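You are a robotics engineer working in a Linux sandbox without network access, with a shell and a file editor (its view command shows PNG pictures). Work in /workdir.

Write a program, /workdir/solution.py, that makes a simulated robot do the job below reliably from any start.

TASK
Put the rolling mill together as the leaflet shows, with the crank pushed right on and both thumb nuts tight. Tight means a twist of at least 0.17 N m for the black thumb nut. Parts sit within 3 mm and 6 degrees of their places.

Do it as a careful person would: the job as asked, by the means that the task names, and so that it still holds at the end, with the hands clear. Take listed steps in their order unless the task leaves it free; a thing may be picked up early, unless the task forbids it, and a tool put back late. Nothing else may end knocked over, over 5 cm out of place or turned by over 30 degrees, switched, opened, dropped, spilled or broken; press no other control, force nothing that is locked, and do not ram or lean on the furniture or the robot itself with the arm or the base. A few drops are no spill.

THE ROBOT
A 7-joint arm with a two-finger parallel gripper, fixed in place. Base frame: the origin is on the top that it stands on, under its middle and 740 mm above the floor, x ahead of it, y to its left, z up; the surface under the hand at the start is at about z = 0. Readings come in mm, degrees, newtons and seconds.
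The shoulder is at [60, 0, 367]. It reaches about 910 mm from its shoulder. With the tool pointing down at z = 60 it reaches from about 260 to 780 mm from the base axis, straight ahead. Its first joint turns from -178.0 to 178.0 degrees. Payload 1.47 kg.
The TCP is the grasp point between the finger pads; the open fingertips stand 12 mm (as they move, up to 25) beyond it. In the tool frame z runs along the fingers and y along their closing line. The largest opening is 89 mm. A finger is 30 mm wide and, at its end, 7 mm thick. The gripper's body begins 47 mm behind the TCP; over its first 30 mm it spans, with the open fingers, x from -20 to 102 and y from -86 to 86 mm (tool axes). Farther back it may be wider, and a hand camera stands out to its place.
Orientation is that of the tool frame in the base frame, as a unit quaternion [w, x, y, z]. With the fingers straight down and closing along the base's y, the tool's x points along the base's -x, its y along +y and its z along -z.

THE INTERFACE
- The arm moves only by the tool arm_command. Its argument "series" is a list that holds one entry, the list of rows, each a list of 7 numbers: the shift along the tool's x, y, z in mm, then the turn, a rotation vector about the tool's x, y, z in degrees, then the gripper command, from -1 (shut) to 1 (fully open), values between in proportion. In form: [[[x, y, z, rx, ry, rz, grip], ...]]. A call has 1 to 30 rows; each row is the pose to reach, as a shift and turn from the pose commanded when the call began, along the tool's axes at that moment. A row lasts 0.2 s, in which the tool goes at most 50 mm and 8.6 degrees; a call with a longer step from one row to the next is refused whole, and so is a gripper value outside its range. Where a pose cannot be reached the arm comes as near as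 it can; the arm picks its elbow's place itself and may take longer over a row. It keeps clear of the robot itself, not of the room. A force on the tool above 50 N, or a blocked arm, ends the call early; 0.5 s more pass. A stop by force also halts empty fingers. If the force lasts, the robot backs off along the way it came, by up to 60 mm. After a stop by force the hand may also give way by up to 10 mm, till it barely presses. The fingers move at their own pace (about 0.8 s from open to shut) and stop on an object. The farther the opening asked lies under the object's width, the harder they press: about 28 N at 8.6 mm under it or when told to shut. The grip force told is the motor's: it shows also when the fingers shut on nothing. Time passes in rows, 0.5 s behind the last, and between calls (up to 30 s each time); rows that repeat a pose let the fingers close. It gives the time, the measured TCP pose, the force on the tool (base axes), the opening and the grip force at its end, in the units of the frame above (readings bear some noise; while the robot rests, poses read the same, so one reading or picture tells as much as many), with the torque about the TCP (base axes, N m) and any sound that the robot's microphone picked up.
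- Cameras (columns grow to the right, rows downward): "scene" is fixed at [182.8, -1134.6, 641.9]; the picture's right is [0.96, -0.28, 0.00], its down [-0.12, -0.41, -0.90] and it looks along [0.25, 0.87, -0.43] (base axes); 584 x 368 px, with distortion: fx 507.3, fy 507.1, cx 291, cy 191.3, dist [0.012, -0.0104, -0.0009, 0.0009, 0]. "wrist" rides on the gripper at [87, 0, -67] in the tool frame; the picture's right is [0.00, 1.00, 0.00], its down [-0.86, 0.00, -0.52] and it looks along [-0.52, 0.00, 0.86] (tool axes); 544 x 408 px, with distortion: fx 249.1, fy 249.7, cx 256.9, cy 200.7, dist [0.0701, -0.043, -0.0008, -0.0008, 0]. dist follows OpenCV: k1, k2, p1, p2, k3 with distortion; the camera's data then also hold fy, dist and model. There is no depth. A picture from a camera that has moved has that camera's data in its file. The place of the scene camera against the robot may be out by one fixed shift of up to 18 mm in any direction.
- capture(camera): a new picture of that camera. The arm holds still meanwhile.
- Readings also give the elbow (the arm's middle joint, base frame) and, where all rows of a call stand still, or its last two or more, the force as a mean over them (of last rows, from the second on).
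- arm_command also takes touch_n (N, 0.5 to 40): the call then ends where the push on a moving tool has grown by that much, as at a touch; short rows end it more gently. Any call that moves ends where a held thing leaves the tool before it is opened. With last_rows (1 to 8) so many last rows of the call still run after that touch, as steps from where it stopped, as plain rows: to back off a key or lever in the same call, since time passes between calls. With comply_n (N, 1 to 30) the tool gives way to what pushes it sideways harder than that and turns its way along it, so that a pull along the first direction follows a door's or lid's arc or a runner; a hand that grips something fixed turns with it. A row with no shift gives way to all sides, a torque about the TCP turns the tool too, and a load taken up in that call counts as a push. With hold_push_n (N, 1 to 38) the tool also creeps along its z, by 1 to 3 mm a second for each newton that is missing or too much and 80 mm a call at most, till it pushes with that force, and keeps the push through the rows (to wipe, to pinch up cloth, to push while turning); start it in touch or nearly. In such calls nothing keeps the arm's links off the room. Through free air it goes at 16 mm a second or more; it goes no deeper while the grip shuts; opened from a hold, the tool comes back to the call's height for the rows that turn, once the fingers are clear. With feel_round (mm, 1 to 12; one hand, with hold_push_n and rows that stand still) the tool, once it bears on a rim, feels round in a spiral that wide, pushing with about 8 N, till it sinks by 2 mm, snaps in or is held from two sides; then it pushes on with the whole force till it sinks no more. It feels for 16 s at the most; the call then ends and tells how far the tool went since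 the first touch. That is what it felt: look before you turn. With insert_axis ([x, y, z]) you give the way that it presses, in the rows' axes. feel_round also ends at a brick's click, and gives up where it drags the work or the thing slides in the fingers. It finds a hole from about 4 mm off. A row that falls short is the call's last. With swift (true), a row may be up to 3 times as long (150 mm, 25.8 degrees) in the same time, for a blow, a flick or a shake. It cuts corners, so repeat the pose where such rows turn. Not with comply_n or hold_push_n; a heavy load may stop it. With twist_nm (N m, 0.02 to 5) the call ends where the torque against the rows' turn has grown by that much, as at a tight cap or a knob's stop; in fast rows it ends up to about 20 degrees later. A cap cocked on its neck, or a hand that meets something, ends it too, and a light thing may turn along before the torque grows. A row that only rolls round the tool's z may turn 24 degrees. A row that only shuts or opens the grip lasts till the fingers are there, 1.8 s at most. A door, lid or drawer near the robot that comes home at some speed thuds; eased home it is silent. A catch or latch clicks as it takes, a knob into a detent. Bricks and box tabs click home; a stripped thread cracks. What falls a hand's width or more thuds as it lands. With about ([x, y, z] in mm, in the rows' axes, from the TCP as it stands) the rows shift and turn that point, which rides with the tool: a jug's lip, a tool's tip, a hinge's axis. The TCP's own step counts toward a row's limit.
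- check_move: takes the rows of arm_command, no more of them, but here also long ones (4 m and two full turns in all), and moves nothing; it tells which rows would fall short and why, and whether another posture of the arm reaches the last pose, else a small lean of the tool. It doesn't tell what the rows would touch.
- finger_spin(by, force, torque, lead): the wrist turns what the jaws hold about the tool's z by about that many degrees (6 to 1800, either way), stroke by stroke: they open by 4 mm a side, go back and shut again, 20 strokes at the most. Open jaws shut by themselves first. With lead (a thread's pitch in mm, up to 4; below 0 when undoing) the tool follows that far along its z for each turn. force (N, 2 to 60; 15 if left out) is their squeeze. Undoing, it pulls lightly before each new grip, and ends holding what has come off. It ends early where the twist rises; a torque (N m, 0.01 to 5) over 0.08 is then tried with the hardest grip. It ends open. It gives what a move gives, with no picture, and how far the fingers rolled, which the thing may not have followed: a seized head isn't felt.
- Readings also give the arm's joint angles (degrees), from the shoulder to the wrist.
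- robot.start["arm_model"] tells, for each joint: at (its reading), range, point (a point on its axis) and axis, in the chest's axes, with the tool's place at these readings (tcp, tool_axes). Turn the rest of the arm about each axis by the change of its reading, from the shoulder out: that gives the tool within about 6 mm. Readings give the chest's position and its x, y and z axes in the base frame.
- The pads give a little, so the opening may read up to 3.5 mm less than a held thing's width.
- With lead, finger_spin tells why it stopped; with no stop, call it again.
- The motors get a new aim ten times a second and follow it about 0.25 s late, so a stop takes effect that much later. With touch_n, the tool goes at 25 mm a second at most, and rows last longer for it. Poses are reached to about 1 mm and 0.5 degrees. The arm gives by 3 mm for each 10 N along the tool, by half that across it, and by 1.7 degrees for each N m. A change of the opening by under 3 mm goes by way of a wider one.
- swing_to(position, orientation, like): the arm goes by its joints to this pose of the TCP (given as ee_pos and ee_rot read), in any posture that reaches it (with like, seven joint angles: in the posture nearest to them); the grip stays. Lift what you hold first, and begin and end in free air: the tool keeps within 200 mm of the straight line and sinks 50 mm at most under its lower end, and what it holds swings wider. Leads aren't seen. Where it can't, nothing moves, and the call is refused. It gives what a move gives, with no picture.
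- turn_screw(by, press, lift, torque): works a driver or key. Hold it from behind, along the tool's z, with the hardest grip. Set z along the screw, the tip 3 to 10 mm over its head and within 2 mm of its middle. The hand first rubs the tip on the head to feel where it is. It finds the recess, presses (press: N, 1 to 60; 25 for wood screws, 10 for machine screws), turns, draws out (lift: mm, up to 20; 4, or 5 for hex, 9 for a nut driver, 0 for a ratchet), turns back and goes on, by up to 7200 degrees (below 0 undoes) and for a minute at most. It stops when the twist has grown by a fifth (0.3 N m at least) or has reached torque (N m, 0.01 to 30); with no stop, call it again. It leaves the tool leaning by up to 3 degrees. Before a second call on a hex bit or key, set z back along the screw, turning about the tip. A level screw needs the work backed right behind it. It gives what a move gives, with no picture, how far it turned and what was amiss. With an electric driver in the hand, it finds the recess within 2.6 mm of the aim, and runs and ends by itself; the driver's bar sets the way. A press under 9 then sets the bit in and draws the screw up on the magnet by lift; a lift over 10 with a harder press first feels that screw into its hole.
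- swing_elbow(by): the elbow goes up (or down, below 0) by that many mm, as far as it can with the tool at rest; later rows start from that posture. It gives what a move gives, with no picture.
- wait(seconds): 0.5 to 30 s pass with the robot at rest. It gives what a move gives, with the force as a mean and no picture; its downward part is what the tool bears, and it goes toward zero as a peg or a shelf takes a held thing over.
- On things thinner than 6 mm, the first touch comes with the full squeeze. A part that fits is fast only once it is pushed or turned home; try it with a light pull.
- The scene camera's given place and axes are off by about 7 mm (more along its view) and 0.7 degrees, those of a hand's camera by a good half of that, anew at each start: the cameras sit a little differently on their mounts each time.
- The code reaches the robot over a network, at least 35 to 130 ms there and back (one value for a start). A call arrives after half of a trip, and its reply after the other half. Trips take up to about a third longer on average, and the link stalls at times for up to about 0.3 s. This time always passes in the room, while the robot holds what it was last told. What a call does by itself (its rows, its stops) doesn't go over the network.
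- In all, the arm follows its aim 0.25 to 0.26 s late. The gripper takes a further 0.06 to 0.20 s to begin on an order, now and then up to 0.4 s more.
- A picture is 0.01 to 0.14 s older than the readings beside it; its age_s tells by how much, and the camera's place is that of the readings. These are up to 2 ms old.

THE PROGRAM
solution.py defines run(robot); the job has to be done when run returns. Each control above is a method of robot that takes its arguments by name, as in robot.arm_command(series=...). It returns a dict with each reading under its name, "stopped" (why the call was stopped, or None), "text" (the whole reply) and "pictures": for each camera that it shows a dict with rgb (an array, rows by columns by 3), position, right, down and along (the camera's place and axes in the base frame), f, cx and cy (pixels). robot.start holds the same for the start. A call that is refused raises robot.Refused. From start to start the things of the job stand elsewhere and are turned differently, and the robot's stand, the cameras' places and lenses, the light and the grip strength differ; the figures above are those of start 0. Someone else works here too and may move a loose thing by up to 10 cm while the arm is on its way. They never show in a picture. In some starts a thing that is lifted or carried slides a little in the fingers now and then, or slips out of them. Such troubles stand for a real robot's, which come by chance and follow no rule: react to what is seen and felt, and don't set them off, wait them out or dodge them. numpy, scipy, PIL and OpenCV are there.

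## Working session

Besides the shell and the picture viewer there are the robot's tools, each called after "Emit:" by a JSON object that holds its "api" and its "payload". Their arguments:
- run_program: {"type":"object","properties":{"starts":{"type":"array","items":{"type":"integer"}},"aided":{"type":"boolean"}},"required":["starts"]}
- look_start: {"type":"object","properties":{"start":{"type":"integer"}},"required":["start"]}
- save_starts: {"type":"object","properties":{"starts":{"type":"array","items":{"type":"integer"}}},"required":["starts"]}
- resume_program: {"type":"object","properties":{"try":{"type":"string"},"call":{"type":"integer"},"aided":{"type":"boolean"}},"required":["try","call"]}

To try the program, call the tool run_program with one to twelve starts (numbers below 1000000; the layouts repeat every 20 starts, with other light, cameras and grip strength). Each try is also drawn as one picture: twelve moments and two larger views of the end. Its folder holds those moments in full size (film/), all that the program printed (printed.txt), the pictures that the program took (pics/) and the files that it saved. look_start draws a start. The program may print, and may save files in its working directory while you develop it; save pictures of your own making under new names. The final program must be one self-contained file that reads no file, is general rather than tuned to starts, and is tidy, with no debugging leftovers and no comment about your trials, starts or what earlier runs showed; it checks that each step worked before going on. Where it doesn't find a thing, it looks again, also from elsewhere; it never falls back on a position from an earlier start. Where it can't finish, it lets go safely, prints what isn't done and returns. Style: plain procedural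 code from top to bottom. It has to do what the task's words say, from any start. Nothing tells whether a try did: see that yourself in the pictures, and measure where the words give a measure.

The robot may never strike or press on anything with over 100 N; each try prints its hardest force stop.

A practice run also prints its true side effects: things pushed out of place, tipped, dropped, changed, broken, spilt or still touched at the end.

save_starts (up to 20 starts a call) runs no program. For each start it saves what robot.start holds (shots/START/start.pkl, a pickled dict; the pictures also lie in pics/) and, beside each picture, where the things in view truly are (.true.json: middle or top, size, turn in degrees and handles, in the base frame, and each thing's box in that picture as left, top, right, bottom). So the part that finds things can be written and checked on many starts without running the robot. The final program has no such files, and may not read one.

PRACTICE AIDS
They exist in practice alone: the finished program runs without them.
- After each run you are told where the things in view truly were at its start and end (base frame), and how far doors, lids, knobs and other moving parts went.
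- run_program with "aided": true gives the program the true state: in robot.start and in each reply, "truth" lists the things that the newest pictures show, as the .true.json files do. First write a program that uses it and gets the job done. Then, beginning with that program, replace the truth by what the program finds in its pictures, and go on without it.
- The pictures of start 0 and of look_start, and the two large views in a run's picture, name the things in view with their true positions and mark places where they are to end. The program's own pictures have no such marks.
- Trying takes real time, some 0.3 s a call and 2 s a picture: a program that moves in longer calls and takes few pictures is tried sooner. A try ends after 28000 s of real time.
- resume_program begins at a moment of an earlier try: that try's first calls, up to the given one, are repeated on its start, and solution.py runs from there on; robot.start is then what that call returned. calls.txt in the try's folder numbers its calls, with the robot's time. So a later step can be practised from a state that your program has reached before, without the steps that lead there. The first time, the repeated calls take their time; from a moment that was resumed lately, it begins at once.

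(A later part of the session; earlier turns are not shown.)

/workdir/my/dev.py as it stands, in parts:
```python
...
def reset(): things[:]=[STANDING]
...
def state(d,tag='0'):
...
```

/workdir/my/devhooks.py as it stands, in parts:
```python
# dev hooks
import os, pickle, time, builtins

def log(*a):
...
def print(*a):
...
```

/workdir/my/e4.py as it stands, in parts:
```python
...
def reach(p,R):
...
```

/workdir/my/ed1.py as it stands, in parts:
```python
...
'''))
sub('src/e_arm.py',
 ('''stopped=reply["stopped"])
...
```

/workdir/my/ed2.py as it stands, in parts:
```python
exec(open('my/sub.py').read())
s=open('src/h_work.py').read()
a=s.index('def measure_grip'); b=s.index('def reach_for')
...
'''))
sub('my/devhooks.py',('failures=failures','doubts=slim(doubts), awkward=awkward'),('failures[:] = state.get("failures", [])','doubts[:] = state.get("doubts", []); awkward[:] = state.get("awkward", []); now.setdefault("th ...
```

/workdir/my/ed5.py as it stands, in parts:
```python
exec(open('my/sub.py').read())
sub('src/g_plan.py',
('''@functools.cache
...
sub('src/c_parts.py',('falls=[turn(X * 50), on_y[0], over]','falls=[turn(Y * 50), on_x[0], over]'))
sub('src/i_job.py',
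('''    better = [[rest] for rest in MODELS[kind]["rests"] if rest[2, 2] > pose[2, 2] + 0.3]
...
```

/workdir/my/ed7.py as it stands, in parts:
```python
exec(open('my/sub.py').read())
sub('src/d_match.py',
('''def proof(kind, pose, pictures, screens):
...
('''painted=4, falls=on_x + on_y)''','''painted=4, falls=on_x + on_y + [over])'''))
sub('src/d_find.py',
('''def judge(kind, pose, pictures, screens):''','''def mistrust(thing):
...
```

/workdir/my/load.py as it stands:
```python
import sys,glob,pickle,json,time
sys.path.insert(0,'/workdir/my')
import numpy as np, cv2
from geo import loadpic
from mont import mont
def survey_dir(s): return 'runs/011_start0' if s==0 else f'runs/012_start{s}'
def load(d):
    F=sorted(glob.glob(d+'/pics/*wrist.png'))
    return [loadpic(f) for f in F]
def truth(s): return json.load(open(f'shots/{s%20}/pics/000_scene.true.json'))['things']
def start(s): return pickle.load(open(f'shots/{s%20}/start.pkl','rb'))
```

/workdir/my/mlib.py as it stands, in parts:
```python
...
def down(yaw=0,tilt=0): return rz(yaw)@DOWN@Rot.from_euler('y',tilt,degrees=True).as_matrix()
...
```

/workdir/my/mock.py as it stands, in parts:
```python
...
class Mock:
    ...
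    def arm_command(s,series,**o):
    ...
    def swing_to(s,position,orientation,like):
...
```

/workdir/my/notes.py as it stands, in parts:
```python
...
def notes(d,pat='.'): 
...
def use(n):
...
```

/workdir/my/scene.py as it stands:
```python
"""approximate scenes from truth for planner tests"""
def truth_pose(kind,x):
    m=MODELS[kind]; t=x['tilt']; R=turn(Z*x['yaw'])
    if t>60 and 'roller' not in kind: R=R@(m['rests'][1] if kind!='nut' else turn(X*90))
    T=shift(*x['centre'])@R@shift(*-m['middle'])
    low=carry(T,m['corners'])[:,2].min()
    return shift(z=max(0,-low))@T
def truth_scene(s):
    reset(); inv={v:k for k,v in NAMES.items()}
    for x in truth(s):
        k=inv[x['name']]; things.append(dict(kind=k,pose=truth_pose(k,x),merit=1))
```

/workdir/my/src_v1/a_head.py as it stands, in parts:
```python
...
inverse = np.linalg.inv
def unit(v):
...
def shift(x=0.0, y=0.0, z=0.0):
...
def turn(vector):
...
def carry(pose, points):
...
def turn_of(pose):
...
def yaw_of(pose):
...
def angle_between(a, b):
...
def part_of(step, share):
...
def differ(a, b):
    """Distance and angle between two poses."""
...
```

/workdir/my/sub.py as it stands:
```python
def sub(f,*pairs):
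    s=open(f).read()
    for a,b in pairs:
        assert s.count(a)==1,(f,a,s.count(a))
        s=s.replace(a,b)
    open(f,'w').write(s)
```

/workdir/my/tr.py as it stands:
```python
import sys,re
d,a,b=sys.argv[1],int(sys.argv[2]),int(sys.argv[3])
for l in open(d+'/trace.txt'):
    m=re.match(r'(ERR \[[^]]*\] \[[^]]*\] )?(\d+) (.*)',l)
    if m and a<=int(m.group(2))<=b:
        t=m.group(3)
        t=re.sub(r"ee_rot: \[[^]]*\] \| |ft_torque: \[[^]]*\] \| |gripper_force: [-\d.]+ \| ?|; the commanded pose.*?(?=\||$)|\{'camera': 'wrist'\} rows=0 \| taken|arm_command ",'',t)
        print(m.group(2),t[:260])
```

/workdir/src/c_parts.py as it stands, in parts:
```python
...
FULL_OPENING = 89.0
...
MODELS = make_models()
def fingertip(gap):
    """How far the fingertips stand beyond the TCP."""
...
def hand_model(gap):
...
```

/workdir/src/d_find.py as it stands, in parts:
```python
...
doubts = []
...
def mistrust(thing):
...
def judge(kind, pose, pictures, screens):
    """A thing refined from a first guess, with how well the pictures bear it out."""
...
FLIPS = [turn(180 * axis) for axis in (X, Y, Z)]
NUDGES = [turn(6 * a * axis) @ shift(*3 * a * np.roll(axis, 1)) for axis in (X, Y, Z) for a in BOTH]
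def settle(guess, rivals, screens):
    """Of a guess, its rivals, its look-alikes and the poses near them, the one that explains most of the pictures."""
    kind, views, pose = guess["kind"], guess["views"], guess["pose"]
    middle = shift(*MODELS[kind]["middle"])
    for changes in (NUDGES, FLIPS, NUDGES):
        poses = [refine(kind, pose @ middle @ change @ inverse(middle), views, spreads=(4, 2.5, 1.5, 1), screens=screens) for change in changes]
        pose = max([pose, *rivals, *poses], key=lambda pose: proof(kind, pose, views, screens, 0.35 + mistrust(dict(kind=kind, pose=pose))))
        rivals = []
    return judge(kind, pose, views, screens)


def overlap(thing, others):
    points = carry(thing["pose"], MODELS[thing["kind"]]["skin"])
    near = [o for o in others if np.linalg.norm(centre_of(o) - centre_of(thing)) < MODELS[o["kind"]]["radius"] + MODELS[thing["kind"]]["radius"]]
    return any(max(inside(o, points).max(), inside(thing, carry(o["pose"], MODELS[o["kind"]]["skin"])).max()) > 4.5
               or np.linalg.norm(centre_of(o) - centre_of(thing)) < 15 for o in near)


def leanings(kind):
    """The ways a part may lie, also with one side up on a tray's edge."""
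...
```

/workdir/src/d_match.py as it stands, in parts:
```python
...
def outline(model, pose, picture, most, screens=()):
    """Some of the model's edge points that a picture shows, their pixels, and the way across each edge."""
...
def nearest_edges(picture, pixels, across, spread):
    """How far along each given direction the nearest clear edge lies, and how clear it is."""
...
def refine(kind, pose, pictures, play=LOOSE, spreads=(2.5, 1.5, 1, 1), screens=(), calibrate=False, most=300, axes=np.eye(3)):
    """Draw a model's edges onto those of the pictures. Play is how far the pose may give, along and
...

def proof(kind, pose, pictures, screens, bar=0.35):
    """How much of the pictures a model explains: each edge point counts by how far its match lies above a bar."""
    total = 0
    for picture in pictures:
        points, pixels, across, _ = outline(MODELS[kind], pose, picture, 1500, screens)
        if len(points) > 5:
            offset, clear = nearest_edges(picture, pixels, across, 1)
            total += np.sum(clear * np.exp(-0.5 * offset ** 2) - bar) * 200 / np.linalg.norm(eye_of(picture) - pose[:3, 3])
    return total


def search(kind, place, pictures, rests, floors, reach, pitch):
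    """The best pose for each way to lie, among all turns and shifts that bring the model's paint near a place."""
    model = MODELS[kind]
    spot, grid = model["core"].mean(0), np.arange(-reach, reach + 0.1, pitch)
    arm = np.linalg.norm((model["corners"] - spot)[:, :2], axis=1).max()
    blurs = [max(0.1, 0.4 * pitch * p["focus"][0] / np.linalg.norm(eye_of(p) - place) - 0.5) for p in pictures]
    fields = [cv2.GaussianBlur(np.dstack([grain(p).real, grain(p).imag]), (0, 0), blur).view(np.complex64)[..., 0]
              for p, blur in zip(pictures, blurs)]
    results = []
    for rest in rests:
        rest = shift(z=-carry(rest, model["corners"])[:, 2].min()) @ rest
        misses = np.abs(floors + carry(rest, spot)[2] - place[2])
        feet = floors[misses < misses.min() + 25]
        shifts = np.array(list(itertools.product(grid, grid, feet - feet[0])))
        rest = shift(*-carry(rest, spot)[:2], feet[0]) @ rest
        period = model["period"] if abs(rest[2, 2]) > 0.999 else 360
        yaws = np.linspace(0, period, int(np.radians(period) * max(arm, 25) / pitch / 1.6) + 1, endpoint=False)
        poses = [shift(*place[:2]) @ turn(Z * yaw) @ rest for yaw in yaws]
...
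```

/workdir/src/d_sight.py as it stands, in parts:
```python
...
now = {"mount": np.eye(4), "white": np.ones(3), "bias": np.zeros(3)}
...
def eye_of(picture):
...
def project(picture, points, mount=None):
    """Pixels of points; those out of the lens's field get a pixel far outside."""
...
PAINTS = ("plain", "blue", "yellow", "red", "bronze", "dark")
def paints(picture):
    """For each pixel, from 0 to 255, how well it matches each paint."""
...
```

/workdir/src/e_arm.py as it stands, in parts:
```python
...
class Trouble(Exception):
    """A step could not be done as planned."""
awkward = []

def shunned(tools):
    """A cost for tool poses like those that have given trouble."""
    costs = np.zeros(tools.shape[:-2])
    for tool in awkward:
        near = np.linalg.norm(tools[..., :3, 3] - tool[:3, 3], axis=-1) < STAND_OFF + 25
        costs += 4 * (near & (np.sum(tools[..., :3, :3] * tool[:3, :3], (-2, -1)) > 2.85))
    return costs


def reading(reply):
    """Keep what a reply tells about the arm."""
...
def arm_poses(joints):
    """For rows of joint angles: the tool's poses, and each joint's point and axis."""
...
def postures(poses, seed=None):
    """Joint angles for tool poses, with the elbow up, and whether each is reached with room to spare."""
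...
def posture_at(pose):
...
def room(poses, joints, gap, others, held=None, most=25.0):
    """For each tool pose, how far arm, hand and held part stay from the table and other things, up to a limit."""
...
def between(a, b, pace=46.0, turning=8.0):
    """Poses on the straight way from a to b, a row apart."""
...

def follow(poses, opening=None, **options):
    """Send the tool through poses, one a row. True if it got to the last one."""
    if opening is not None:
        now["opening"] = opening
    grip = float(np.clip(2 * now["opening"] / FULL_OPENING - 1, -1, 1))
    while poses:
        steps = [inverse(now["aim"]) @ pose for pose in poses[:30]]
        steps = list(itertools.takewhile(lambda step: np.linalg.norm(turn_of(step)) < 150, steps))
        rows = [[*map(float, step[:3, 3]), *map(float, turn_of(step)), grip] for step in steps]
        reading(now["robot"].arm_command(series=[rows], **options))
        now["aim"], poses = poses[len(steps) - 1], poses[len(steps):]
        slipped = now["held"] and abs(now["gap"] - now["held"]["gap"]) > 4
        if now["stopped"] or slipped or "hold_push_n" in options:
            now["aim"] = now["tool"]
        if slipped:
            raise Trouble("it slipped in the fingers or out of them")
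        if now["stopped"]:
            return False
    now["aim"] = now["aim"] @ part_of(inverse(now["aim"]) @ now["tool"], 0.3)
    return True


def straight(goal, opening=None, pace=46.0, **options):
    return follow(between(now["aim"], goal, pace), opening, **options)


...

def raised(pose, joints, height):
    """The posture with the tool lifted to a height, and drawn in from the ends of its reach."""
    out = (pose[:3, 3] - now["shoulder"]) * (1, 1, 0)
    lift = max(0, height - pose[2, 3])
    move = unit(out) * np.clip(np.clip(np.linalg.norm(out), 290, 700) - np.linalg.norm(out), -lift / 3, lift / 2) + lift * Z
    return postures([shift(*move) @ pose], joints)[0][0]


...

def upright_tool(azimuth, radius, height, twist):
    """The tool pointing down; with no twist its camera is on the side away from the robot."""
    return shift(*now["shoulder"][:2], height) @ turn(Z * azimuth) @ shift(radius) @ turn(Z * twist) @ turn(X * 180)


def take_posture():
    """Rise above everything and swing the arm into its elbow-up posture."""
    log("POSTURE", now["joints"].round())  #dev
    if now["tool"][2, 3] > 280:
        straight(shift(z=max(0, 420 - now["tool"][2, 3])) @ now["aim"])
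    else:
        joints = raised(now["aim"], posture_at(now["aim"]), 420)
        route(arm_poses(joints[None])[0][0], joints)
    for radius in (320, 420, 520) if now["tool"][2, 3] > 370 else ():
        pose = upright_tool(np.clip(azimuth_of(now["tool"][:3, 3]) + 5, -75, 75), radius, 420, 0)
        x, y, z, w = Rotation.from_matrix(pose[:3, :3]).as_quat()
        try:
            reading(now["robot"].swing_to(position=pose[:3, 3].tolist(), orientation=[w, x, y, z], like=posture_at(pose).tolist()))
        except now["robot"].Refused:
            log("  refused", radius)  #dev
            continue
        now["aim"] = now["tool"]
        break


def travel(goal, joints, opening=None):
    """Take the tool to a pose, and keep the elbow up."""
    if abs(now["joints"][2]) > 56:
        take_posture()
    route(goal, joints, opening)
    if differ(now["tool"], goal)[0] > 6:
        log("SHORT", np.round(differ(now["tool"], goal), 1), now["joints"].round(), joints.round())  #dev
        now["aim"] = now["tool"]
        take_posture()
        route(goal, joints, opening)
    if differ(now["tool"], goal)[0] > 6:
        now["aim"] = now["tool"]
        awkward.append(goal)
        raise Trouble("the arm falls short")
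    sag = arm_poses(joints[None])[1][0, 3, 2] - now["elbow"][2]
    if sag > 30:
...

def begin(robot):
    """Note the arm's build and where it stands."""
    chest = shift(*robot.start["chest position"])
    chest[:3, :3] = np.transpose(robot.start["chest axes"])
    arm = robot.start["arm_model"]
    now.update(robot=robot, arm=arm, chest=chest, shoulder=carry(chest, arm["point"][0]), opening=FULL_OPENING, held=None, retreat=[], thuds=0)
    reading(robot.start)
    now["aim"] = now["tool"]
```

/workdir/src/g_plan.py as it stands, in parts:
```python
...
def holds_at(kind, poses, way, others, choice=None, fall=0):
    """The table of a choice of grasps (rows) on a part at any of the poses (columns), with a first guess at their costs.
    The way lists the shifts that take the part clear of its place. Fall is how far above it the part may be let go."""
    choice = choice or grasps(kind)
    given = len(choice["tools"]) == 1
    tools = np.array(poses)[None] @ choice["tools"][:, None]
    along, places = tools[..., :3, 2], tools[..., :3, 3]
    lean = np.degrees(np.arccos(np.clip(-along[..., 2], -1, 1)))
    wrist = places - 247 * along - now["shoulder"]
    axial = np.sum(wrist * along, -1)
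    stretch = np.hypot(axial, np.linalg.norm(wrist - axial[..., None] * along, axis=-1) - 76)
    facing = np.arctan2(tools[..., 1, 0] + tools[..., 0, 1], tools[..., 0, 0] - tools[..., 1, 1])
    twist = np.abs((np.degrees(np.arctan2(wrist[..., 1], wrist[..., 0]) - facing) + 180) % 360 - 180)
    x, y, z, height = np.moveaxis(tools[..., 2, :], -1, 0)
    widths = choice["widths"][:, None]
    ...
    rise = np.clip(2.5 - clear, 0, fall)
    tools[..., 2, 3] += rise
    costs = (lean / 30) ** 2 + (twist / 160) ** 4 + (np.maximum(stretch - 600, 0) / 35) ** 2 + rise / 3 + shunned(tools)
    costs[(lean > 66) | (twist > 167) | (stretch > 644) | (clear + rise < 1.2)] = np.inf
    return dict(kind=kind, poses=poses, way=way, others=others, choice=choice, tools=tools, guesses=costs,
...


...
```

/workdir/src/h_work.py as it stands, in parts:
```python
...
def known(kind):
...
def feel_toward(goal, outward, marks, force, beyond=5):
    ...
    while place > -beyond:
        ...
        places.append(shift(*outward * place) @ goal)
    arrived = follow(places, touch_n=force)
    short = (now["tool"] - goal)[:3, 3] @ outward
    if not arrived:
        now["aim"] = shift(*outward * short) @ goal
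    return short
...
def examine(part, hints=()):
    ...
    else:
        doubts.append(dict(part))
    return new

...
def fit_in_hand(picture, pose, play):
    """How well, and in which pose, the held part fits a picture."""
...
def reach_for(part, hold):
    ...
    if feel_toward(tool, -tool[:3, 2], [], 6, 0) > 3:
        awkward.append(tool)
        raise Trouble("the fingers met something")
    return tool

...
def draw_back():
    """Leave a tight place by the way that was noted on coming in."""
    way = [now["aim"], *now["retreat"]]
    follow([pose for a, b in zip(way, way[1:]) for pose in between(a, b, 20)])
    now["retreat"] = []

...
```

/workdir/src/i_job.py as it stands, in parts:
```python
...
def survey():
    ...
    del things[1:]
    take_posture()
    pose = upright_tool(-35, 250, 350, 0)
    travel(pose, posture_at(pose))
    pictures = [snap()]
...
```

```bash
cd /workdir && export OMP_NUM_THREADS=1 OPENBLAS_NUM_THREADS=1 && python3 - <<'E'
exec(open('my/sub.py').read())
s=open('src/d_match.py').read()
a=s.index('def proof('); b=s.index('def search(')
s=s[:a]+'''def proof(kind, pose, pictures, screens, bar=0.35):
    """How much of the pictures a model explains: each patch along its edges counts once, by how far its match lies above a bar."""
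    model, total = MODELS[kind], 0
    for picture in pictures:
        points, pixels, across, _ = outline(model, pose, picture, 1500, screens)
        if len(points) > 5:
            offset, clear = nearest_edges(picture, pixels, across, 1)
            match = clear * np.exp(-0.5 * offset ** 2)
            size = max(2, 2 * picture["focus"][0] / np.linalg.norm(eye_of(picture) - carry(pose, model["middle"])))
            patches, order = np.round((pixels + across * (offset * (match > 0.3))[:, None]) / size), np.argsort(-match)
            total += size * np.sum(match[order][np.unique(patches[order], axis=0, return_index=True)[1]] - bar)
    return total


def yellow_within(kind, pose, pictures):
    """By how many pixels the yellow ones outnumber the others within a model's silhouette."""
    total = 0
    for picture in pictures:
        mask = np.zeros_like(picture["free"])
        for solid in MODELS[kind]["solids"]:
            corners = np.round(16 * project(picture, carry(pose, solid["corners"]))).astype(np.int32)
            cv2.fillConvexPoly(mask, cv2.convexHull(corners), 1, shift=4)
        layers = paints(picture)[mask & picture["free"] > 0][:, [PAINTS.index("yellow"), PAINTS.index("bronze")]]
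        total += np.sum(np.minimum(layers.sum(1) / 255, 1) - 0.5)
    return total


'''+s[b:]
open('src/d_match.py','w').write(s)
sub('src/d_find.py',('''    middle = shift(*MODELS[kind]["middle"])
    for changes in (NUDGES, FLIPS, NUDGES):
        poses = [refine(kind, pose @ middle @ change @ inverse(middle), views, spreads=(4, 2.5, 1.5, 1), screens=screens) for change in changes]
        pose = max([pose, *rivals, *poses], key=lambda pose: proof(kind, pose, views, screens, 0.35 + mistrust(dict(kind=kind, pose=pose))))
        rivals = []
    return judge(kind, pose, views, screens)
''','''    middle = shift(*MODELS[kind]["middle"])

    def changed(change):
        return refine(kind, pose @ middle @ change @ inverse(middle), views, spreads=(4, 2.5, 1.5, 1), screens=screens)

    def worth(pose):
        return proof(kind, pose, views, screens, 0.35 + mistrust(dict(kind=kind, pose=pose)))

    pose = max([pose, *rivals, *map(changed, NUDGES)], key=worth)
    if kind not in ("pressure block", "gear"):
        pose = max([pose, *map(changed, FLIPS)], key=worth)
    pose = max([pose, *map(changed, NUDGES)], key=worth)
    if kind == "guard" and pose[2, 0] < -0.9:
        pose = max([pose, changed(FLIPS[0])], key=lambda pose: worth(pose) + 0.3 * yellow_within(kind, pose, views))
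    return judge(kind, pose, views, screens)
'''))
E
(python3 my/k3.py runs/023_start{0,3,4,5,10} > /tmp/k3a.txt 2>&1 &) ; python3 my/k3.py runs/023_start13 runs/022_start{1,2,7,8} > /tmp/k3b.txt 2>&1; sleep 20; cat /tmp/k3a.txt /tmp/k3b.txt | cut -c1-250
```

```text
runs/023_start0
   guard up [-1.    0.04  0.01] yaw 129 zdir 48 truth -15.0 90 tilts [('guar', 90), ('plat', 11)]
   nut 0.75/0.3 bear 0.74/0.6 pres 0.73/0.9 bear 0.72/0.2 pres 0.72/0.9 bear 0.68/0.9 gear 0.67/0.3 gear 0.67/0.5 cran 0.66/0.8 long 0.65/0.8 groo 0.62/0.3 bear 0.60/1.0 guar 0.83/0.4 plat 0.81/0.8
   MISSED red adjusting handle [763.0, 405.0, 12.0] 102
   30s unsure: ['guard', 'plate'] 
runs/023_start3
   guard up [-0. -0.  1.] yaw -120 zdir -113 truth -121.0 0 tilts [('cran', 79), ('pres', 19)]
   nut 0.82/0.4 plat 0.78/0.6 bear 0.78/1.4 bear 0.77/1.5 pres 0.76/1.2 guar 0.75/1.2 bear 0.74/1.4 bear 0.69/1.4 hand 0.68/0.6 long 0.68/0.9 gear 0.68/0.3 groo 0.63/0.6 gear 0.59/0.1 cran 0.77/0.8 pres 0.71/0.7
   27s unsure: ['crank', 'pressure block'] 
runs/023_start4
   guard up [ 0. -0.  1.] yaw 154 zdir -85 truth 155.0 0 tilts [('hand', 103)]
   nut 0.88/1.4 pres 0.84/1.2 bear 0.80/1.3 plat 0.79/1.1 bear 0.79/0.7 bear 0.77/1.2 pres 0.77/1.3 guar 0.72/0.7 gear 0.72/0.8 gear 0.71/0.7 groo 0.70/0.8 bear 0.69/1.5 long 0.67/2.3 hand 0.70/0.5
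   MISSED rolling mill crank [646.0, 357.0, 37.0] 0
   24s unsure: ['handle'] 
runs/023_start5
   guard up [-0.97  0.23  0.  ] yaw -161 zdir 110 truth -160.0 90 tilts [('guar', 90), ('bear', 20), ('pres', 11), ('bear', 15)]
   nut 0.87/0.9 plat 0.84/0.7 bear 0.73/1.1 bear 0.73/1.3 gear 0.69/0.6 cran 0.68/0.4 gear 0.67/0.9 long 0.66/1.3 groo 0.62/1.9 hand 0.54/0.6 guar 0.88/1.8 bear 0.76/0.9 pres 0.71/1.0 bear 0.69/0.7 pres 0.57/0.9
   28s unsure: ['guard', 'bearing', 'pressure block', 'bearing'] 
runs/023_start10
   guard up [-0.01  0.    1.  ] yaw -56 zdir -64 truth -56.0 0 tilts [('nut', 92), ('bear', 94)]
   ok   nut [678.  63.  12.] m=0.65 e=0.65 p=0.83 c=0.00 tilt 92 | black thumb nut d=6.0 tilt 90
   ok   bearing [ 445. -177.   15.] m=0.49 e=0.49 p=0.96 c=0.00 tilt 94 | bronze bearing block d=4.3 tilt 23
   plat 0.78/1.0 pres 0.67/0.8 bear 0.66/0.2 pres 0.66/1.1 guar 0.64/1.1 gear 0.60/0.7 long 0.59/1.0 gear 0.58/1.1 hand 0.57/0.8 bear 0.57/0.7 cran 0.57/1.1 bear 0.56/0.8 groo 0.55/0.6
   26s unsure: ['nut', 'bearing'] 
runs/023_start13
   guard up [ 0. -0.  1.] yaw -68 zdir 86 truth -68.0 0 tilts [('bear', 91)]
   nut 0.82/0.9 bear 0.76/1.0 bear 0.75/1.2 bear 0.70/0.7 pres 0.69/0.8 cran 0.66/1.0 guar 0.66/0.3 pres 0.62/0.5 long 0.60/0.9 hand 0.59/0.6 gear 0.56/0.6 groo 0.55/0.9 plat 0.71/0.9 gear 0.49/0.3 bear 0.47/0.4
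   31s unsure: ['plate', 'gear', 'bearing'] 
runs/022_start1
   guard up [-0.   -0.01  1.  ] yaw -42 zdir 28 truth -42.0 0 tilts [('bear', 170)]
   ok   bearing [ 331. -276.   25.] m=0.43 e=0.43 p=0.88 c=0.00 tilt 170 | bronze bearing block d=6.7 tilt 27
   nut 0.82/2.3 plat 0.78/2.1 bear 0.74/2.4 pres 0.74/1.8 bear 0.74/1.6 bear 0.72/2.1 pres 0.71/1.8 guar 0.70/1.9 gear 0.67/1.6 cran 0.67/2.8 long 0.67/1.2 groo 0.65/1.3 gear 0.55/1.5 hand 0.57/2.1
   28s unsure: ['bearing'] 
runs/022_start2
   guard up [ 0.01 -0.    1.  ] yaw 129 zdir -58 truth 129.0 0 tilts []
   nut 0.87/0.6 pres 0.80/1.4 pres 0.80/1.1 bear 0.77/1.0 plat 0.76/1.2 cran 0.76/1.0 bear 0.76/1.3 guar 0.75/0.9 bear 0.75/1.4 bear 0.74/1.1 gear 0.71/1.5 groo 0.67/1.7 long 0.66/1.6 hand 0.59/0.6 gear 0.52/1.6
   24s unsure: [] 
runs/022_start7
   guard up [ 0.01 -0.    1.  ] yaw 179 zdir -7 truth 179.0 0 tilts []
   ok   crank [857. 227.  32.] m=0.68 e=0.75 p=0.97 c=0.00 tilt 1 | rolling mill crank d=7.5 tilt 0
   nut 0.85/2.1 plat 0.81/0.8 pres 0.79/0.9 bear 0.78/0.8 guar 0.76/1.0 pres 0.75/1.4 long 0.68/0.9 gear 0.67/0.9 bear 0.67/0.8 bear 0.66/1.5 gear 0.65/0.7 groo 0.63/0.8 bear 0.77/1.6 hand 0.50/1.2
   29s unsure: ['crank', 'handle'] 
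runs/022_start8
   guard up [ 0. -0.  1.] yaw -139 zdir 1 truth -139.0 0 tilts [('pres', 13)]
   nut 0.87/0.8 plat 0.86/1.5 bear 0.83/1.1 bear 0.79/1.2 pres 0.77/0.9 bear 0.74/1.6 gear 0.73/1.2 bear 0.73/1.7 guar 0.72/0.8 gear 0.70/0.9 long 0.70/0.8 hand 0.65/1.0 cran 0.64/1.9 groo 0.62/0.7 pres 0.76/1.2
   28s unsure: ['pressure block'] 
```

```bash
cd /workdir && grep -n "stopped on the way" -B6 -A8 runs/023_start5/log.txt | head -40 | cut -c1-220; python3 my/tj.py runs/023_start5 60 76; python3 my/tr.py runs/023_start5 68 73
```

```text
29-  sits [ 0.9 -0.  -0.1] 1.6
30-  sits [ 0.  0. -0.] 0.0
31- long roller aside=False cost 3.4 lean 26 call 64 t=142
32-  confirm flat=True merit 0.62 moved 1.5 [1.5 0.2] tilt 4
33-  grasp off [ 0.5 -0.1  0.3] gap 29.7 of 30 force [-0.15  0.12  0.22]
34-  closed 0.53 [-0.1  0.   0. ] 0.1
35:!! long roller: stopped on the way: stopped in row 3: the force on the tool passed its limit at 50 N (the readings are from after the stop); the commanded pose is now the measured one
36-  grip 0.22 drop 0  
37-!! long roller: it has turned in the fingers
38-  put down short 8.9 True force [-0.6 -0.4 -1. ] tilt 0
39-  examine long roller [451. 199.  25.] [(0.7, [451.0, 198.0, 19.0], 5)]
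40- long roller aside=False cost 0.1 lean 5 call 84 t=172
41-  confirm flat=False merit 0.68 moved 0.7 [0.5 1.2] tilt 4
42-  grasp off [-0.6  0.1  0.2] gap 29.2 of 30 force [-0.22 -0.31  0.36]
43-  closed 0.49 [-0.3 -0.  -0. ] 0.0
60 arm_comma rows=2 139.6 az 2 r 484 z 88 [-1, 30, 2, 118, 4, 38, 24] el 594 STOP
62 arm_comma rows=1 140.8 az 2 r 484 z 88 [-1, 30, 2, 118, 4, 38, 24] el 594 
63 arm_comma rows=5 142.3 az 2 r 494 z 165 [-2, 22, 2, 116, 4, 49, 24] el 619 
65 arm_comma rows=13 147.2 az -34 r 179 z 114 [-20, -5, -11, 165, -7, 46, -72] el 664 
67 arm_comma rows=3 148.4 az -36 r 157 z 68 [-20, 6, -12, 168, -6, 32, -73] el 656 
68 arm_comma rows=15 151.9 az -37 r 147 z 46 [-20, 12, -11, 169, -5, 25, -74] el 645 
69 arm_comma rows=1 153.1 az -37 r 147 z 46 [-20, 12, -11, 169, -5, 26, -74] el 645 
71 arm_comma rows=5 154.7 az -37 r 146 z 106 [-20, -9, -13, 171, -10, 43, -71] el 666 
72 arm_comma rows=10 155.8 az -38 r 159 z 128 [-21, -14, -13, 169, -10, 50, -72] el 663 STOP
73 arm_comma rows=10 158.6 az -2 r 469 z 196 [-2, 19, 2, 113, -6, 62, -61] el 626 
75 arm_comma rows=10 161.6 az 27 r 432 z 95 [17, 24, 10, 127, -8, 39, 2] el 611 
68 {'touch_n': 6} rows=15 | clock: 151.9 | ee_pos: [177.2, -88.7, 46.1] | ft_force: [0.6, 0.7, -0.7] | finger_gap: 35.5 | joint angles: [-20.3, 11.6, -11.0, 168.9, -4.9, 25.4, -73.7] | elbow: [158.1, -48.0, 644.7] | joints allow a turn about the tool's z of: [300
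69 {} rows=1 | clock: 153.1 | ee_pos: [177.1, -88.6, 46.1] | ft_force: [-0.4, 0.5, 1.4] | mean force: [-0.15, 0.12, 0.22] | finger_gap: 29.7 | joint angles: [-20.3, 11.6, -11.0, 168.9, -4.9, 25.5, -73.7] | elbow: [158.1, -48.0, 644.7] | joints allow a turn about 
70 capture 
71 {} rows=5 | clock: 154.7 | ee_pos: [176.4, -89.1, 105.9] | ft_force: [-0.5, -1.4, -6.9] | finger_gap: 29.7 | joint angles: [-20.4, -8.9, -13.0, 171.2, -9.9, 43.4, -71.2] | elbow: [61.6, -10.5, 665.9] | joints allow a turn about the tool's z of: [250.0, -110.0]
72 {} rows=10 | clock: 155.8 | ee_pos: [185.3, -97.7, 128.0] | ft_force: [-0.1, -0.6, -4.4] | finger_gap: 29.7 | joint angles: [-20.8, -13.5, -13.4, 169.0, -10.0, 49.9, -72.1] | elbow: [37.5, -5.1, 662.8] | joints allow a turn about the tool's z of: [260.0, -110.
73 {} rows=10 | clock: 158.6 | ee_pos: [528.9, -17.4, 196.4] | ft_force: [0.6, 0.6, -3.1] | finger_gap: 29.4 | joint angles: [-2.1, 19.4, 2.2, 112.7, -6.1, 61.7, -60.7] | elbow: [209.1, -3.7, 625.8] | joints allow a turn about the tool's z of: [280.0, -120.0] | c
```

```bash
cd /workdir && export OMP_NUM_THREADS=1 OPENBLAS_NUM_THREADS=1 && python3 my/notes.py runs/023_start5 '00(66|70|74)' 3 && python3 - <<'E'
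exec(open('my/dev.py').read())
print([ (x['name'],x['centre'],x['yaw']) for x in truth(5) if 'roller' in x['name']])
state('runs/023_start5','2')
for t in things:
    if 'roller' in t['kind'] or 'stand' in t['kind']: print(t['kind'],t['pose'][:3,3].round(),round(yaw_of(t['pose'])))
print(now['shoulder'],now['arm']['range'])
r=known('long roller'); c=carry(r['pose'],MODELS['long roller']['corners']); print(c.min(0),c.max(0))
E
```

```text
[('long shaft roller', [178.0, -76.0, 28.0], 45.0), ('grooved roller', [214.0, -132.0, 28.0], 45.0)]
stand [0. 0. 0.] 0
roller tray [ 241. -153.    0.] 45
long roller [171. -82.  27.] 45
grooved roller [ 217. -128.   27.] 45
[ 59.9   0.  367.1] [[-175.0, 175.0], [-116.0, 118.0], [-175.0, 175.0], [-3.0, 181.0], [-175.0, 175.0], [-95.0, 178.0], [-175.0, 175.0]]
[ 114.68671311 -138.53664037   11.32853104] [232.00954053 -21.32803614  43.25509267]
```

View /workdir/my/t.png

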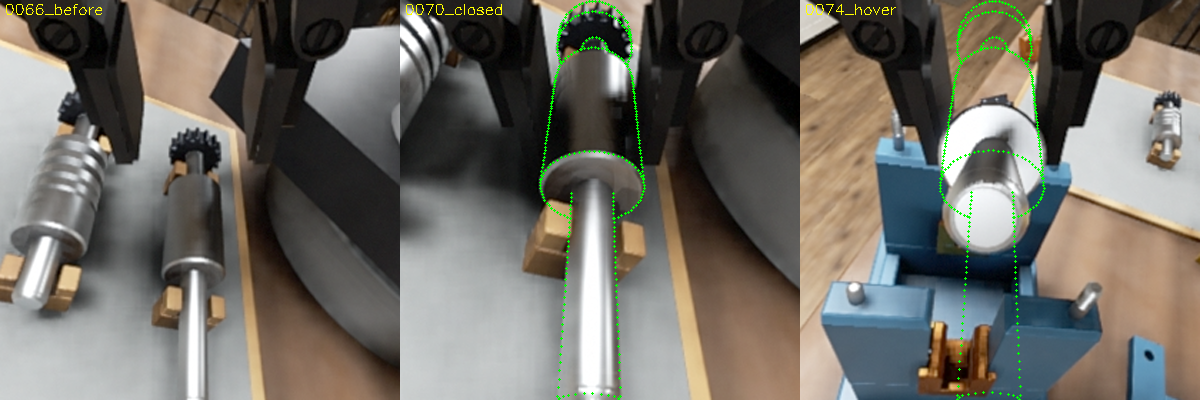

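```bash
cd /workdir && export OMP_NUM_THREADS=1 OPENBLAS_NUM_THREADS=1 && python3 - <<'E'
exec(open('my/sub.py').read())
s=open('src/e_arm.py').read()
a=s.index('def follow('); b=s.index('def straight(')
s=s[:a]+'''def arrived(reply, aim):
    """Keep track of the arm after a move toward an aim. True if nothing stopped it."""
    reading(reply)
    slipped = now["held"] and abs(now["gap"] - now["held"]["gap"]) > 4
    now["aim"] = now["tool"] if now["stopped"] or slipped or aim is None else aim @ part_of(inverse(aim) @ now["tool"], 0.3)
    if slipped:
        raise Trouble("it slipped in the fingers or out of them")
    return not now["stopped"]


def follow(poses, opening=None, **options):
    """Send the tool through poses, one a row. True if it got to the last one."""
    if opening is not None:
        now["opening"] = opening
    grip = float(np.clip(2 * now["opening"] / FULL_OPENING - 1, -1, 1))
    while poses:
        steps = [inverse(now["aim"]) @ pose for pose in poses[:30]]
        steps = list(itertools.takewhile(lambda step: np.linalg.norm(turn_of(step)) < 150, steps))
        rows = [[*map(float, step[:3, 3]), *map(float, turn_of(step)), grip] for step in steps]
        aim, poses = poses[len(steps) - 1], poses[len(steps):]
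        if not arrived(now["robot"].arm_command(series=[rows], **options), None if "hold_push_n" in options else aim):
            return False
    return True


def through(poses, pace=46.0):
    """Send the tool from one pose straight to the next."""
    return follow([row for a, b in zip([now["aim"], *poses], poses) for row in between(a, b, pace)])


'''+s[b:]
a=s.index('def raised('); b=s.index('def begin(')
s=s[:a]+'''def upright_tool(azimuth, radius, height, twist):
    """The tool pointing down; with no twist its camera is on the side away from the robot."""
    return shift(*now["shoulder"][:2], height) @ turn(Z * azimuth) @ shift(radius) @ turn(Z * twist) @ turn(X * 180)


def raised(pose, joints, height):
    """A pose and its posture with the tool lifted to a height, and drawn in from the ends of its reach."""
    out, lift = (pose[:3, 3] - now["shoulder"]) * (1, 1, 0), height - pose[2, 3]
    if lift < 12:
        return pose, joints
    move = unit(out) * np.clip(np.clip(np.linalg.norm(out), 290, 700) - np.linalg.norm(out), -lift / 3, lift / 2) + lift * Z
    joints = postures([shift(*move) @ pose], joints)[0]
    return arm_poses(joints)[0][0], joints[0]


def joint_way(first, last, pitch=2):
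    return np.linspace(first, last, int(np.abs(last - first).max() / pitch) + 2)


def lowest_way(goal, joints, gap):
    """The lowest free way to a pose: where its swing begins and where it ends, each with its posture."""
    start, first, best = now["aim"], now["joints"], None
    need = min(20, room([start, goal], np.array([first, joints]), gap, things, now["held"]).min() - 1.5)
    near = np.linalg.norm((goal - start)[:2, 3]) < 130
    for height in [0] * int(near) + [130] * bool(now["held"]) + [190, 250, 320, 380, 440]:
        up, over = raised(start, first, height), raised(goal, joints, height)
        rise, across, fall = between(start, up[0], 22, 4), joint_way(up[1], over[1]), between(over[0], goal, 22, 4)
        poses = np.vstack([rise, arm_poses(across)[0], fall])
        way = np.vstack([np.linspace(first, up[1], len(rise)), across, np.linspace(over[1], joints, len(fall))])
        sag = min(start[2, 3], goal[2, 3]) - poses[:, 2, 3].min()
        least = min(room(poses, way, gap, things, now["held"]).min(), 24 - sag / 4)
        if best is None or least > best[0]:
            best = least, up, over
        if least >= need:
            break
    if best[0] < min(need, 4):
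        raise Trouble("no free way")
    return best[1:]


def swing(goal, joints):
    """Go to a pose by the joints, in legs so short that each stays near a straight line. True if nothing stopped the arm."""
    for legs in range(1, 8):
        way = np.linspace(now["joints"], joints, 8 * legs + 1)
        poses = arm_poses(way)[0]
        places = poses[:, :3, 3]
        off = places[:-1] - np.vstack([np.linspace(a, b, 8, endpoint=False) for a, b in zip(places[::8], places[8::8])])
        if np.linalg.norm(off, axis=1).max() < 150 and off[:, 2].min() > -35:
            break
    for pose, posture in zip([*poses[8:-1:8], goal], way[8::8]):
        x, y, z, w = Rotation.from_matrix(pose[:3, :3]).as_quat()
        was = now["joints"]  #dev
        try:
            reply = now["robot"].swing_to(position=(pose[:3, 3] + now["bias"]).tolist(), orientation=[w, x, y, z], like=posture.tolist())
            there = arrived(reply, pose)
        except now["robot"].Refused:
            log("  REFUSED", now["joints"].round(), posture.round(), sys.exc_info()[1])  #dev
            there = through([*arm_poses(joint_way(now["joints"], posture, 3))[0][1:-1], pose])
        finally:  #dev
            if np.abs(now["joints"] - posture).max() > 10: log("  SWUNG", was.round(), posture.round(), now["joints"].round(), now["stopped"])  #dev
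        if not there:
            return False
    return True


def travel(goal, joints, opening=None):
    """Take the tool to a pose and the arm to a posture: straight up, across by the joints, and straight down."""
    opening = now["opening"] if opening is None else opening
    awkward.append(goal)
    for _ in range(3):
        up, over = lowest_way(goal, joints, now["gap"] if now["held"] else opening)
        if (up[0] is not now["aim"] or opening != now["opening"]) and not straight(up[0], opening):
            raise Trouble(f"stopped on the way: {now['stopped']}")
        if np.abs(up[1] - now["joints"]).max() < 10:
            break
    if not swing(*over) or over[0] is not goal and not straight(goal):
        raise Trouble(f"stopped on the way: {now['stopped']}")
    if differ(now["tool"], goal)[0] > 6:
        log("SHORT", np.round(differ(now["tool"], goal), 1), now["joints"].round(), joints.round())  #dev
        now["aim"] = now["tool"]
        raise Trouble("the arm falls short")
    if np.abs(now["joints"] - joints).max() > 15: log("  DRIFT", joints.round(), now["joints"].round())  #dev
    awkward.pop()


'''+s[b:]
open('src/e_arm.py','w').write(s)
sub('src/h_work.py',('''    way = [now["aim"], *now["retreat"]]
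    follow([pose for a, b in zip(way, way[1:]) for pose in between(a, b, 20)])
''','''    through(now["retreat"], 20)
'''),('    arrived = follow(places, touch_n=force)\n','    free = follow(places, touch_n=force)\n'),('    if not arrived:\n','    if not free:\n'))
sub('src/i_job.py',('    take_posture()\n',''))
sub('src/g_plan.py',('(np.maximum(stretch - 600, 0) / 35) ** 2 + rise / 3 + shunned(tools)\n','(np.maximum(stretch - 600, 0) / 35) ** 2 + (np.maximum(280 - stretch, 0) / 50) ** 2\n    costs += rise / 3 + shunned(tools)\n'))
sub('my/devhooks.py',('import os, pickle, time, builtins','import os, sys, pickle, time, builtins'))
E
cat > my/w1.py <<'E'
exec(open('my/dev.py').read())
for n in range(20):
    try: r=Mock(n)
    except Exception as e: print(n,'no start'); continue
    reset(); begin(r); pose=upright_tool(-35,250,350,0); j=posture_at(pose)
    up,over=lowest_way(pose,j,89); P=arm_poses(joint_way(up[1],over[1]))[0]
    h=hand_model(89); low=((P[:,2,:3]@h['corners'].T).min(1)+P[:,2,3])
    print(n,now['joints'].round(),now['tool'][:3,3].round(),'->',j.round(),'up',up[0][2,3].round(),'low',low.min().round(),'tilt',round(max(angle_between(p[:3,2],-Z) for p in P)),'r',np.hypot(P[:,0,3]-60,P[:,1,3]).max().round())
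E
python3 my/w1.py
```

```text
0 [  94.  -40.  -64.  125.  -36.   78. -135.] [451. 103. 348.] -> [-35. -47.  -0. 151.   0.  76.  -0.] up 348.0 low 336.0 tilt 6 r 404.0
1 [  57.  -10.    6.  129.    1.   61. -118.] [246. 371. 320.] -> [-35. -47.   0. 151.   0.  76.   0.] up 320.0 low 309.0 tilt 1 r 416.0
2 [  48.  -15.    7.  131.    2.   64. -126.] [283. 325. 338.] -> [-35. -47.  -0. 151.  -0.  76.  -0.] up 338.0 low 326.0 tilt 1 r 394.0
3 [-51. -23.  11. 142.   5.  61. 137.] [ 332. -219.  310.] -> [-35. -47.   0. 151.  -0.  76.   0.] up 310.0 low 298.0 tilt 1 r 349.0
4 [  89.  -39.  -67.  129.  -37.   73. -140.] [458.  67. 318.] -> [-35. -47.   0. 151.   0.  76.   0.] up 318.0 low 306.0 tilt 6 r 403.0
5 [  26.    1.    8.  108.   -0.   70. -146.] [462. 267. 371.] -> [-35. -47.  -0. 151.  -0.  76.   0.] up 371.0 low 338.0 tilt 2 r 482.0
6 [  88.  -37.  -71.  118.  -36.   78. -150.] [494.   8. 356.] -> [-35. -47.  -0. 151.  -0.  76.  -0.] up 356.0 low 338.0 tilt 7 r 434.0
7 [-100.  -54.   70.  128.   50.   82.  128.] [456. -79. 309.] -> [-35. -47.   0. 151.   0.  76.  -0.] up 440.0 low 428.0 tilt 6 r 404.0
8 [  77.  -41.  -74.  133.  -43.   68. -152.] [461. -42. 274.] -> [-35. -47.  -0. 151.  -0.  76.   0.] up 274.0 low 263.0 tilt 6 r 403.0
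9 [  46.  -15.   -8.  124.   -2.   71. -141.] [380. 244. 376.] -> [-35. -47.  -0. 151.  -0.  76.  -0.] up 376.0 low 338.0 tilt 1 r 403.0
10 [  75.  -59.  -55.  135.  -45.   89. -141.] [400. -17. 347.] -> [-35. -47.   0. 151.   0.  76.   0.] up 347.0 low 335.0 tilt 4 r 340.0
11 [-56. -13.  20. 123.   5.  69. 142.] [ 404. -226.  368.] -> [-35. -47.  -0. 151.   0.  76.  -0.] up 368.0 low 338.0 tilt 3 r 411.0
12 [ 84.  13.   6. 109.  -2.  58. -89.] [ 66. 524. 275.] -> [-35. -47.   0. 151.   0.  76.  -0.] up 275.0 low 263.0 tilt 2 r 524.0
13 [-63. -13.   6. 129.   1.  64. 122.] [ 281. -336.  336.] -> [-35. -47.   0. 151.   0.  76.   0.] up 336.0 low 324.0 tilt 1 r 402.0
14 [  55.  -41.  -28.  142.  -18.   76. -142.] [344. 100. 362.] -> [-35. -47.   0. 151.   0.  76.   0.] up 362.0 low 338.0 tilt 1 r 300.0
15 [  74.  -26.  -42.  129.  -18.   71. -139.] [405. 161. 361.] -> [-35. -47.   0. 151.  -0.  76.   0.] up 361.0 low 338.0 tilt 4 r 381.0
16 [-109.  -52.   69.  127.   48.   82.  120.] [ 439. -147.  318.] -> [-35. -47.  -0. 151.   0.  76.  -0.] up 440.0 low 428.0 tilt 8 r 407.0
17 no start
18 [  58.  -14.  -34.  130.   -9.   62. -151.] [439. 147. 324.] -> [-35. -47.   0. 151.   0.  76.   0.] up 324.0 low 312.0 tilt 4 r 407.0
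19 [-102.  -54.   71.  129.   51.   81.  126.] [454. -90. 299.] -> [-35. -47.   0. 151.  -0.  76.   0.] up 320.0 low 308.0 tilt 6 r 404.0
```

```bash
cd /workdir && export OMP_NUM_THREADS=1 OPENBLAS_NUM_THREADS=1 && python3 - <<'E'
exec(open('my/sub.py').read())
sub('src/e_arm.py',('''    awkward.append(goal)
    for _ in range(3):''','''    for _ in range(3):'''),('''    awkward.pop()
''',''),
('''straight(up[0], opening):
            raise Trouble(f"stopped on the way: {now['stopped']}")''','''straight(up[0], opening):
            balk(goal, f"stopped on the way: {now['stopped']}")'''),
('''straight(goal):
        raise Trouble(f"stopped on the way: {now['stopped']}")''','''straight(goal):
        balk(goal, f"stopped on the way: {now['stopped']}")'''),
('raise Trouble("the arm falls short")','balk(goal, "the arm falls short")'),
('raise Trouble("no free way")','balk(goal, "no free way")'),
('''def shunned(tools):''','''def balk(tool, why):
    """Give a move up, and mark the tool's pose as one to shun."""
    awkward.append(tool)
    raise Trouble(why)


def shunned(tools):'''))
sub('src/h_work.py',('''        awkward.append(tool)
        raise Trouble("the fingers met something")''','''        balk(tool, "the fingers met something")'''),
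('''        awkward.append(tool)
        doubts.append(dict(part))
        raise Trouble("the grasp missed")''','''        doubts.append(dict(part))
        balk(tool, "the grasp missed")'''))
sub('src/i_job.py',('''    pose = upright_tool(-35, 250, 350, 0)
''','''    straight(shift(z=max(0, 370 - now["aim"][2, 3])) @ now["aim"])
    pose = upright_tool(-35, 250, 350, 0)
'''))
E
cat > my/w2.py <<'E'
exec(open('my/notes.py').read().split("if __name__")[0])
R=[]
for d in sys.argv[1:]:
  for f,n in notes(d,'hover|aside'):
    p=use(n); now.update(held=n['held'],tool=n['tool'],gap=n['gap']); part=n['held']; before=now['tool']@part['grip']; t0=time.time()
    fits=[fit_in_hand(p,shift(z=-k)@before,(0.15,1,0,0,0.2,0)) for k in range(11)]
    m=max(x[0] for x in fits)
    pads=now['tool']@shift(z=fingertip(now['gap'])-8)
    T=max((fit_in_hand(p,pads@turn(Y*a)@inverse(pads)@before,(3,1,3,0,8,0)) for a in (-70,-55,-42,-30,-20,-11,-4,4,11,20,30,42,55,70)),key=lambda x:x[0])
    ang=turn_of(inverse(now['tool'])@T[1]@inverse(before)@now['tool'])[1]
    R.append((part['kind'],T[0]-m))
    if T[0]-m>.05 or m<.42: print(f[5:],part['kind'],f"closed {part.get('merit',0):.2f} tight {m:.2f} loose {T[0]:.2f} ang {ang:.0f} d {differ(pads,T[1]@inverse(before)@pads)[0]:.1f} {time.time()-t0:.1f}s",flush=True)
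print(len(R))
E
(python3 my/w2.py runs/022_* runs/023_start0 > /tmp/a.txt &); python3 my/w2.py runs/023_start{3,4,5,10,13} > /tmp/b.txt; sleep 15; cat /tmp/a.txt /tmp/b.txt
```

```text
022_start1/note_0098_hover.pkl bearing closed 0.72 tight 0.33 loose 0.56 ang -7 d 2.2 0.3s
022_start1/note_0100_hover.pkl bearing closed 0.72 tight 0.47 loose 0.65 ang 5 d 3.1 0.3s
022_start1/note_0102_hover.pkl bearing closed 0.72 tight 0.58 loose 0.67 ang 8 d 1.9 0.3s
022_start1/note_0118_hover.pkl long roller closed 0.68 tight 0.53 loose 0.60 ang 1 d 1.1 0.4s
022_start2/note_0071_hover.pkl long roller closed 0.68 tight 0.60 loose 0.68 ang 1 d 1.4 0.3s
022_start2/note_0159_hover.pkl pressure block closed 0.81 tight 0.73 loose 0.79 ang 2 d 1.1 0.2s
022_start2/note_0207_hover.pkl nut closed 0.91 tight 0.69 loose 0.77 ang 3 d 0.9 0.2s
022_start2/note_0288_aside.pkl crank closed 0.76 tight 0.48 loose 0.59 ang 0 d 2.1 0.3s
022_start7/note_0072_hover.pkl long roller closed 0.64 tight 0.56 loose 0.62 ang 1 d 0.3 0.3s
022_start7/note_0130_hover.pkl pressure block closed 0.79 tight 0.65 loose 0.71 ang -1 d 1.8 0.3s
022_start7/note_0190_hover.pkl pressure block closed 0.80 tight 0.68 loose 0.73 ang -1 d 1.4 0.3s
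022_start7/note_0205_hover.pkl guard closed 0.84 tight 0.77 loose 0.84 ang 0 d 1.9 0.3s
022_start7/note_0229_aside.pkl plate closed 0.81 tight 0.65 loose 0.72 ang -0 d 1.0 0.3s
022_start7/note_0261_aside.pkl plate closed 0.66 tight 0.55 loose 0.70 ang -1 d 1.3 0.3s
022_start8/note_0215_hover.pkl nut closed 0.85 tight 0.57 loose 0.63 ang 3 d 0.6 0.2s
023_start0/note_0073_hover.pkl long roller closed 0.47 tight 0.53 loose 0.63 ang 1 d 0.9 0.3s
023_start0/note_0129_hover.pkl pressure block closed 0.59 tight 0.74 loose 0.83 ang 2 d 1.1 0.2s
023_start0/note_0143_hover.pkl pressure block closed 0.51 tight 0.71 loose 0.79 ang 2 d 1.3 0.2s
61
023_start3/note_0173_hover.pkl pressure block closed 0.52 tight 0.64 loose 0.75 ang 2 d 1.5 0.3s
023_start3/note_0206_hover.pkl guard closed 0.76 tight 0.67 loose 0.73 ang 0 d 1.5 0.4s
023_start3/note_0217_hover.pkl guard closed 0.76 tight 0.47 loose 0.71 ang 3 d 1.7 0.3s
023_start3/note_0244_aside.pkl guard closed 0.51 tight 0.40 loose 0.67 ang 6 d 1.8 0.4s
023_start4/note_0072_hover.pkl long roller closed 0.53 tight 0.57 loose 0.63 ang 1 d 1.2 0.3s
023_start4/note_0153_hover.pkl pressure block closed 0.56 tight 0.63 loose 0.68 ang 1 d 0.7 0.2s
023_start5/note_0057_hover.pkl bearing closed 0.66 tight 0.62 loose 0.67 ang -1 d 1.1 0.3s
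023_start5/note_0074_hover.pkl long roller closed 0.53 tight 0.22 loose 0.38 ang 31 d 3.9 0.3s
023_start5/note_0076_aside.pkl long roller closed 0.53 tight 0.15 loose 0.37 ang 33 d 6.4 0.3s
023_start5/note_0228_aside.pkl guard closed 0.77 tight 0.64 loose 0.85 ang -0 d 0.9 0.2s
023_start5/note_0248_aside.pkl guard closed 0.68 tight 0.67 loose 0.82 ang -1 d 0.6 0.2s
023_start5/note_0269_aside.pkl guard closed 0.70 tight 0.67 loose 0.86 ang -1 d 0.6 0.2s
023_start5/note_0298_aside.pkl guard closed 0.74 tight 0.72 loose 0.88 ang -1 d 0.6 0.2s
023_start10/note_0170_hover.pkl pressure block closed 0.53 tight 0.58 loose 0.67 ang 2 d 0.8 0.2s
62
```

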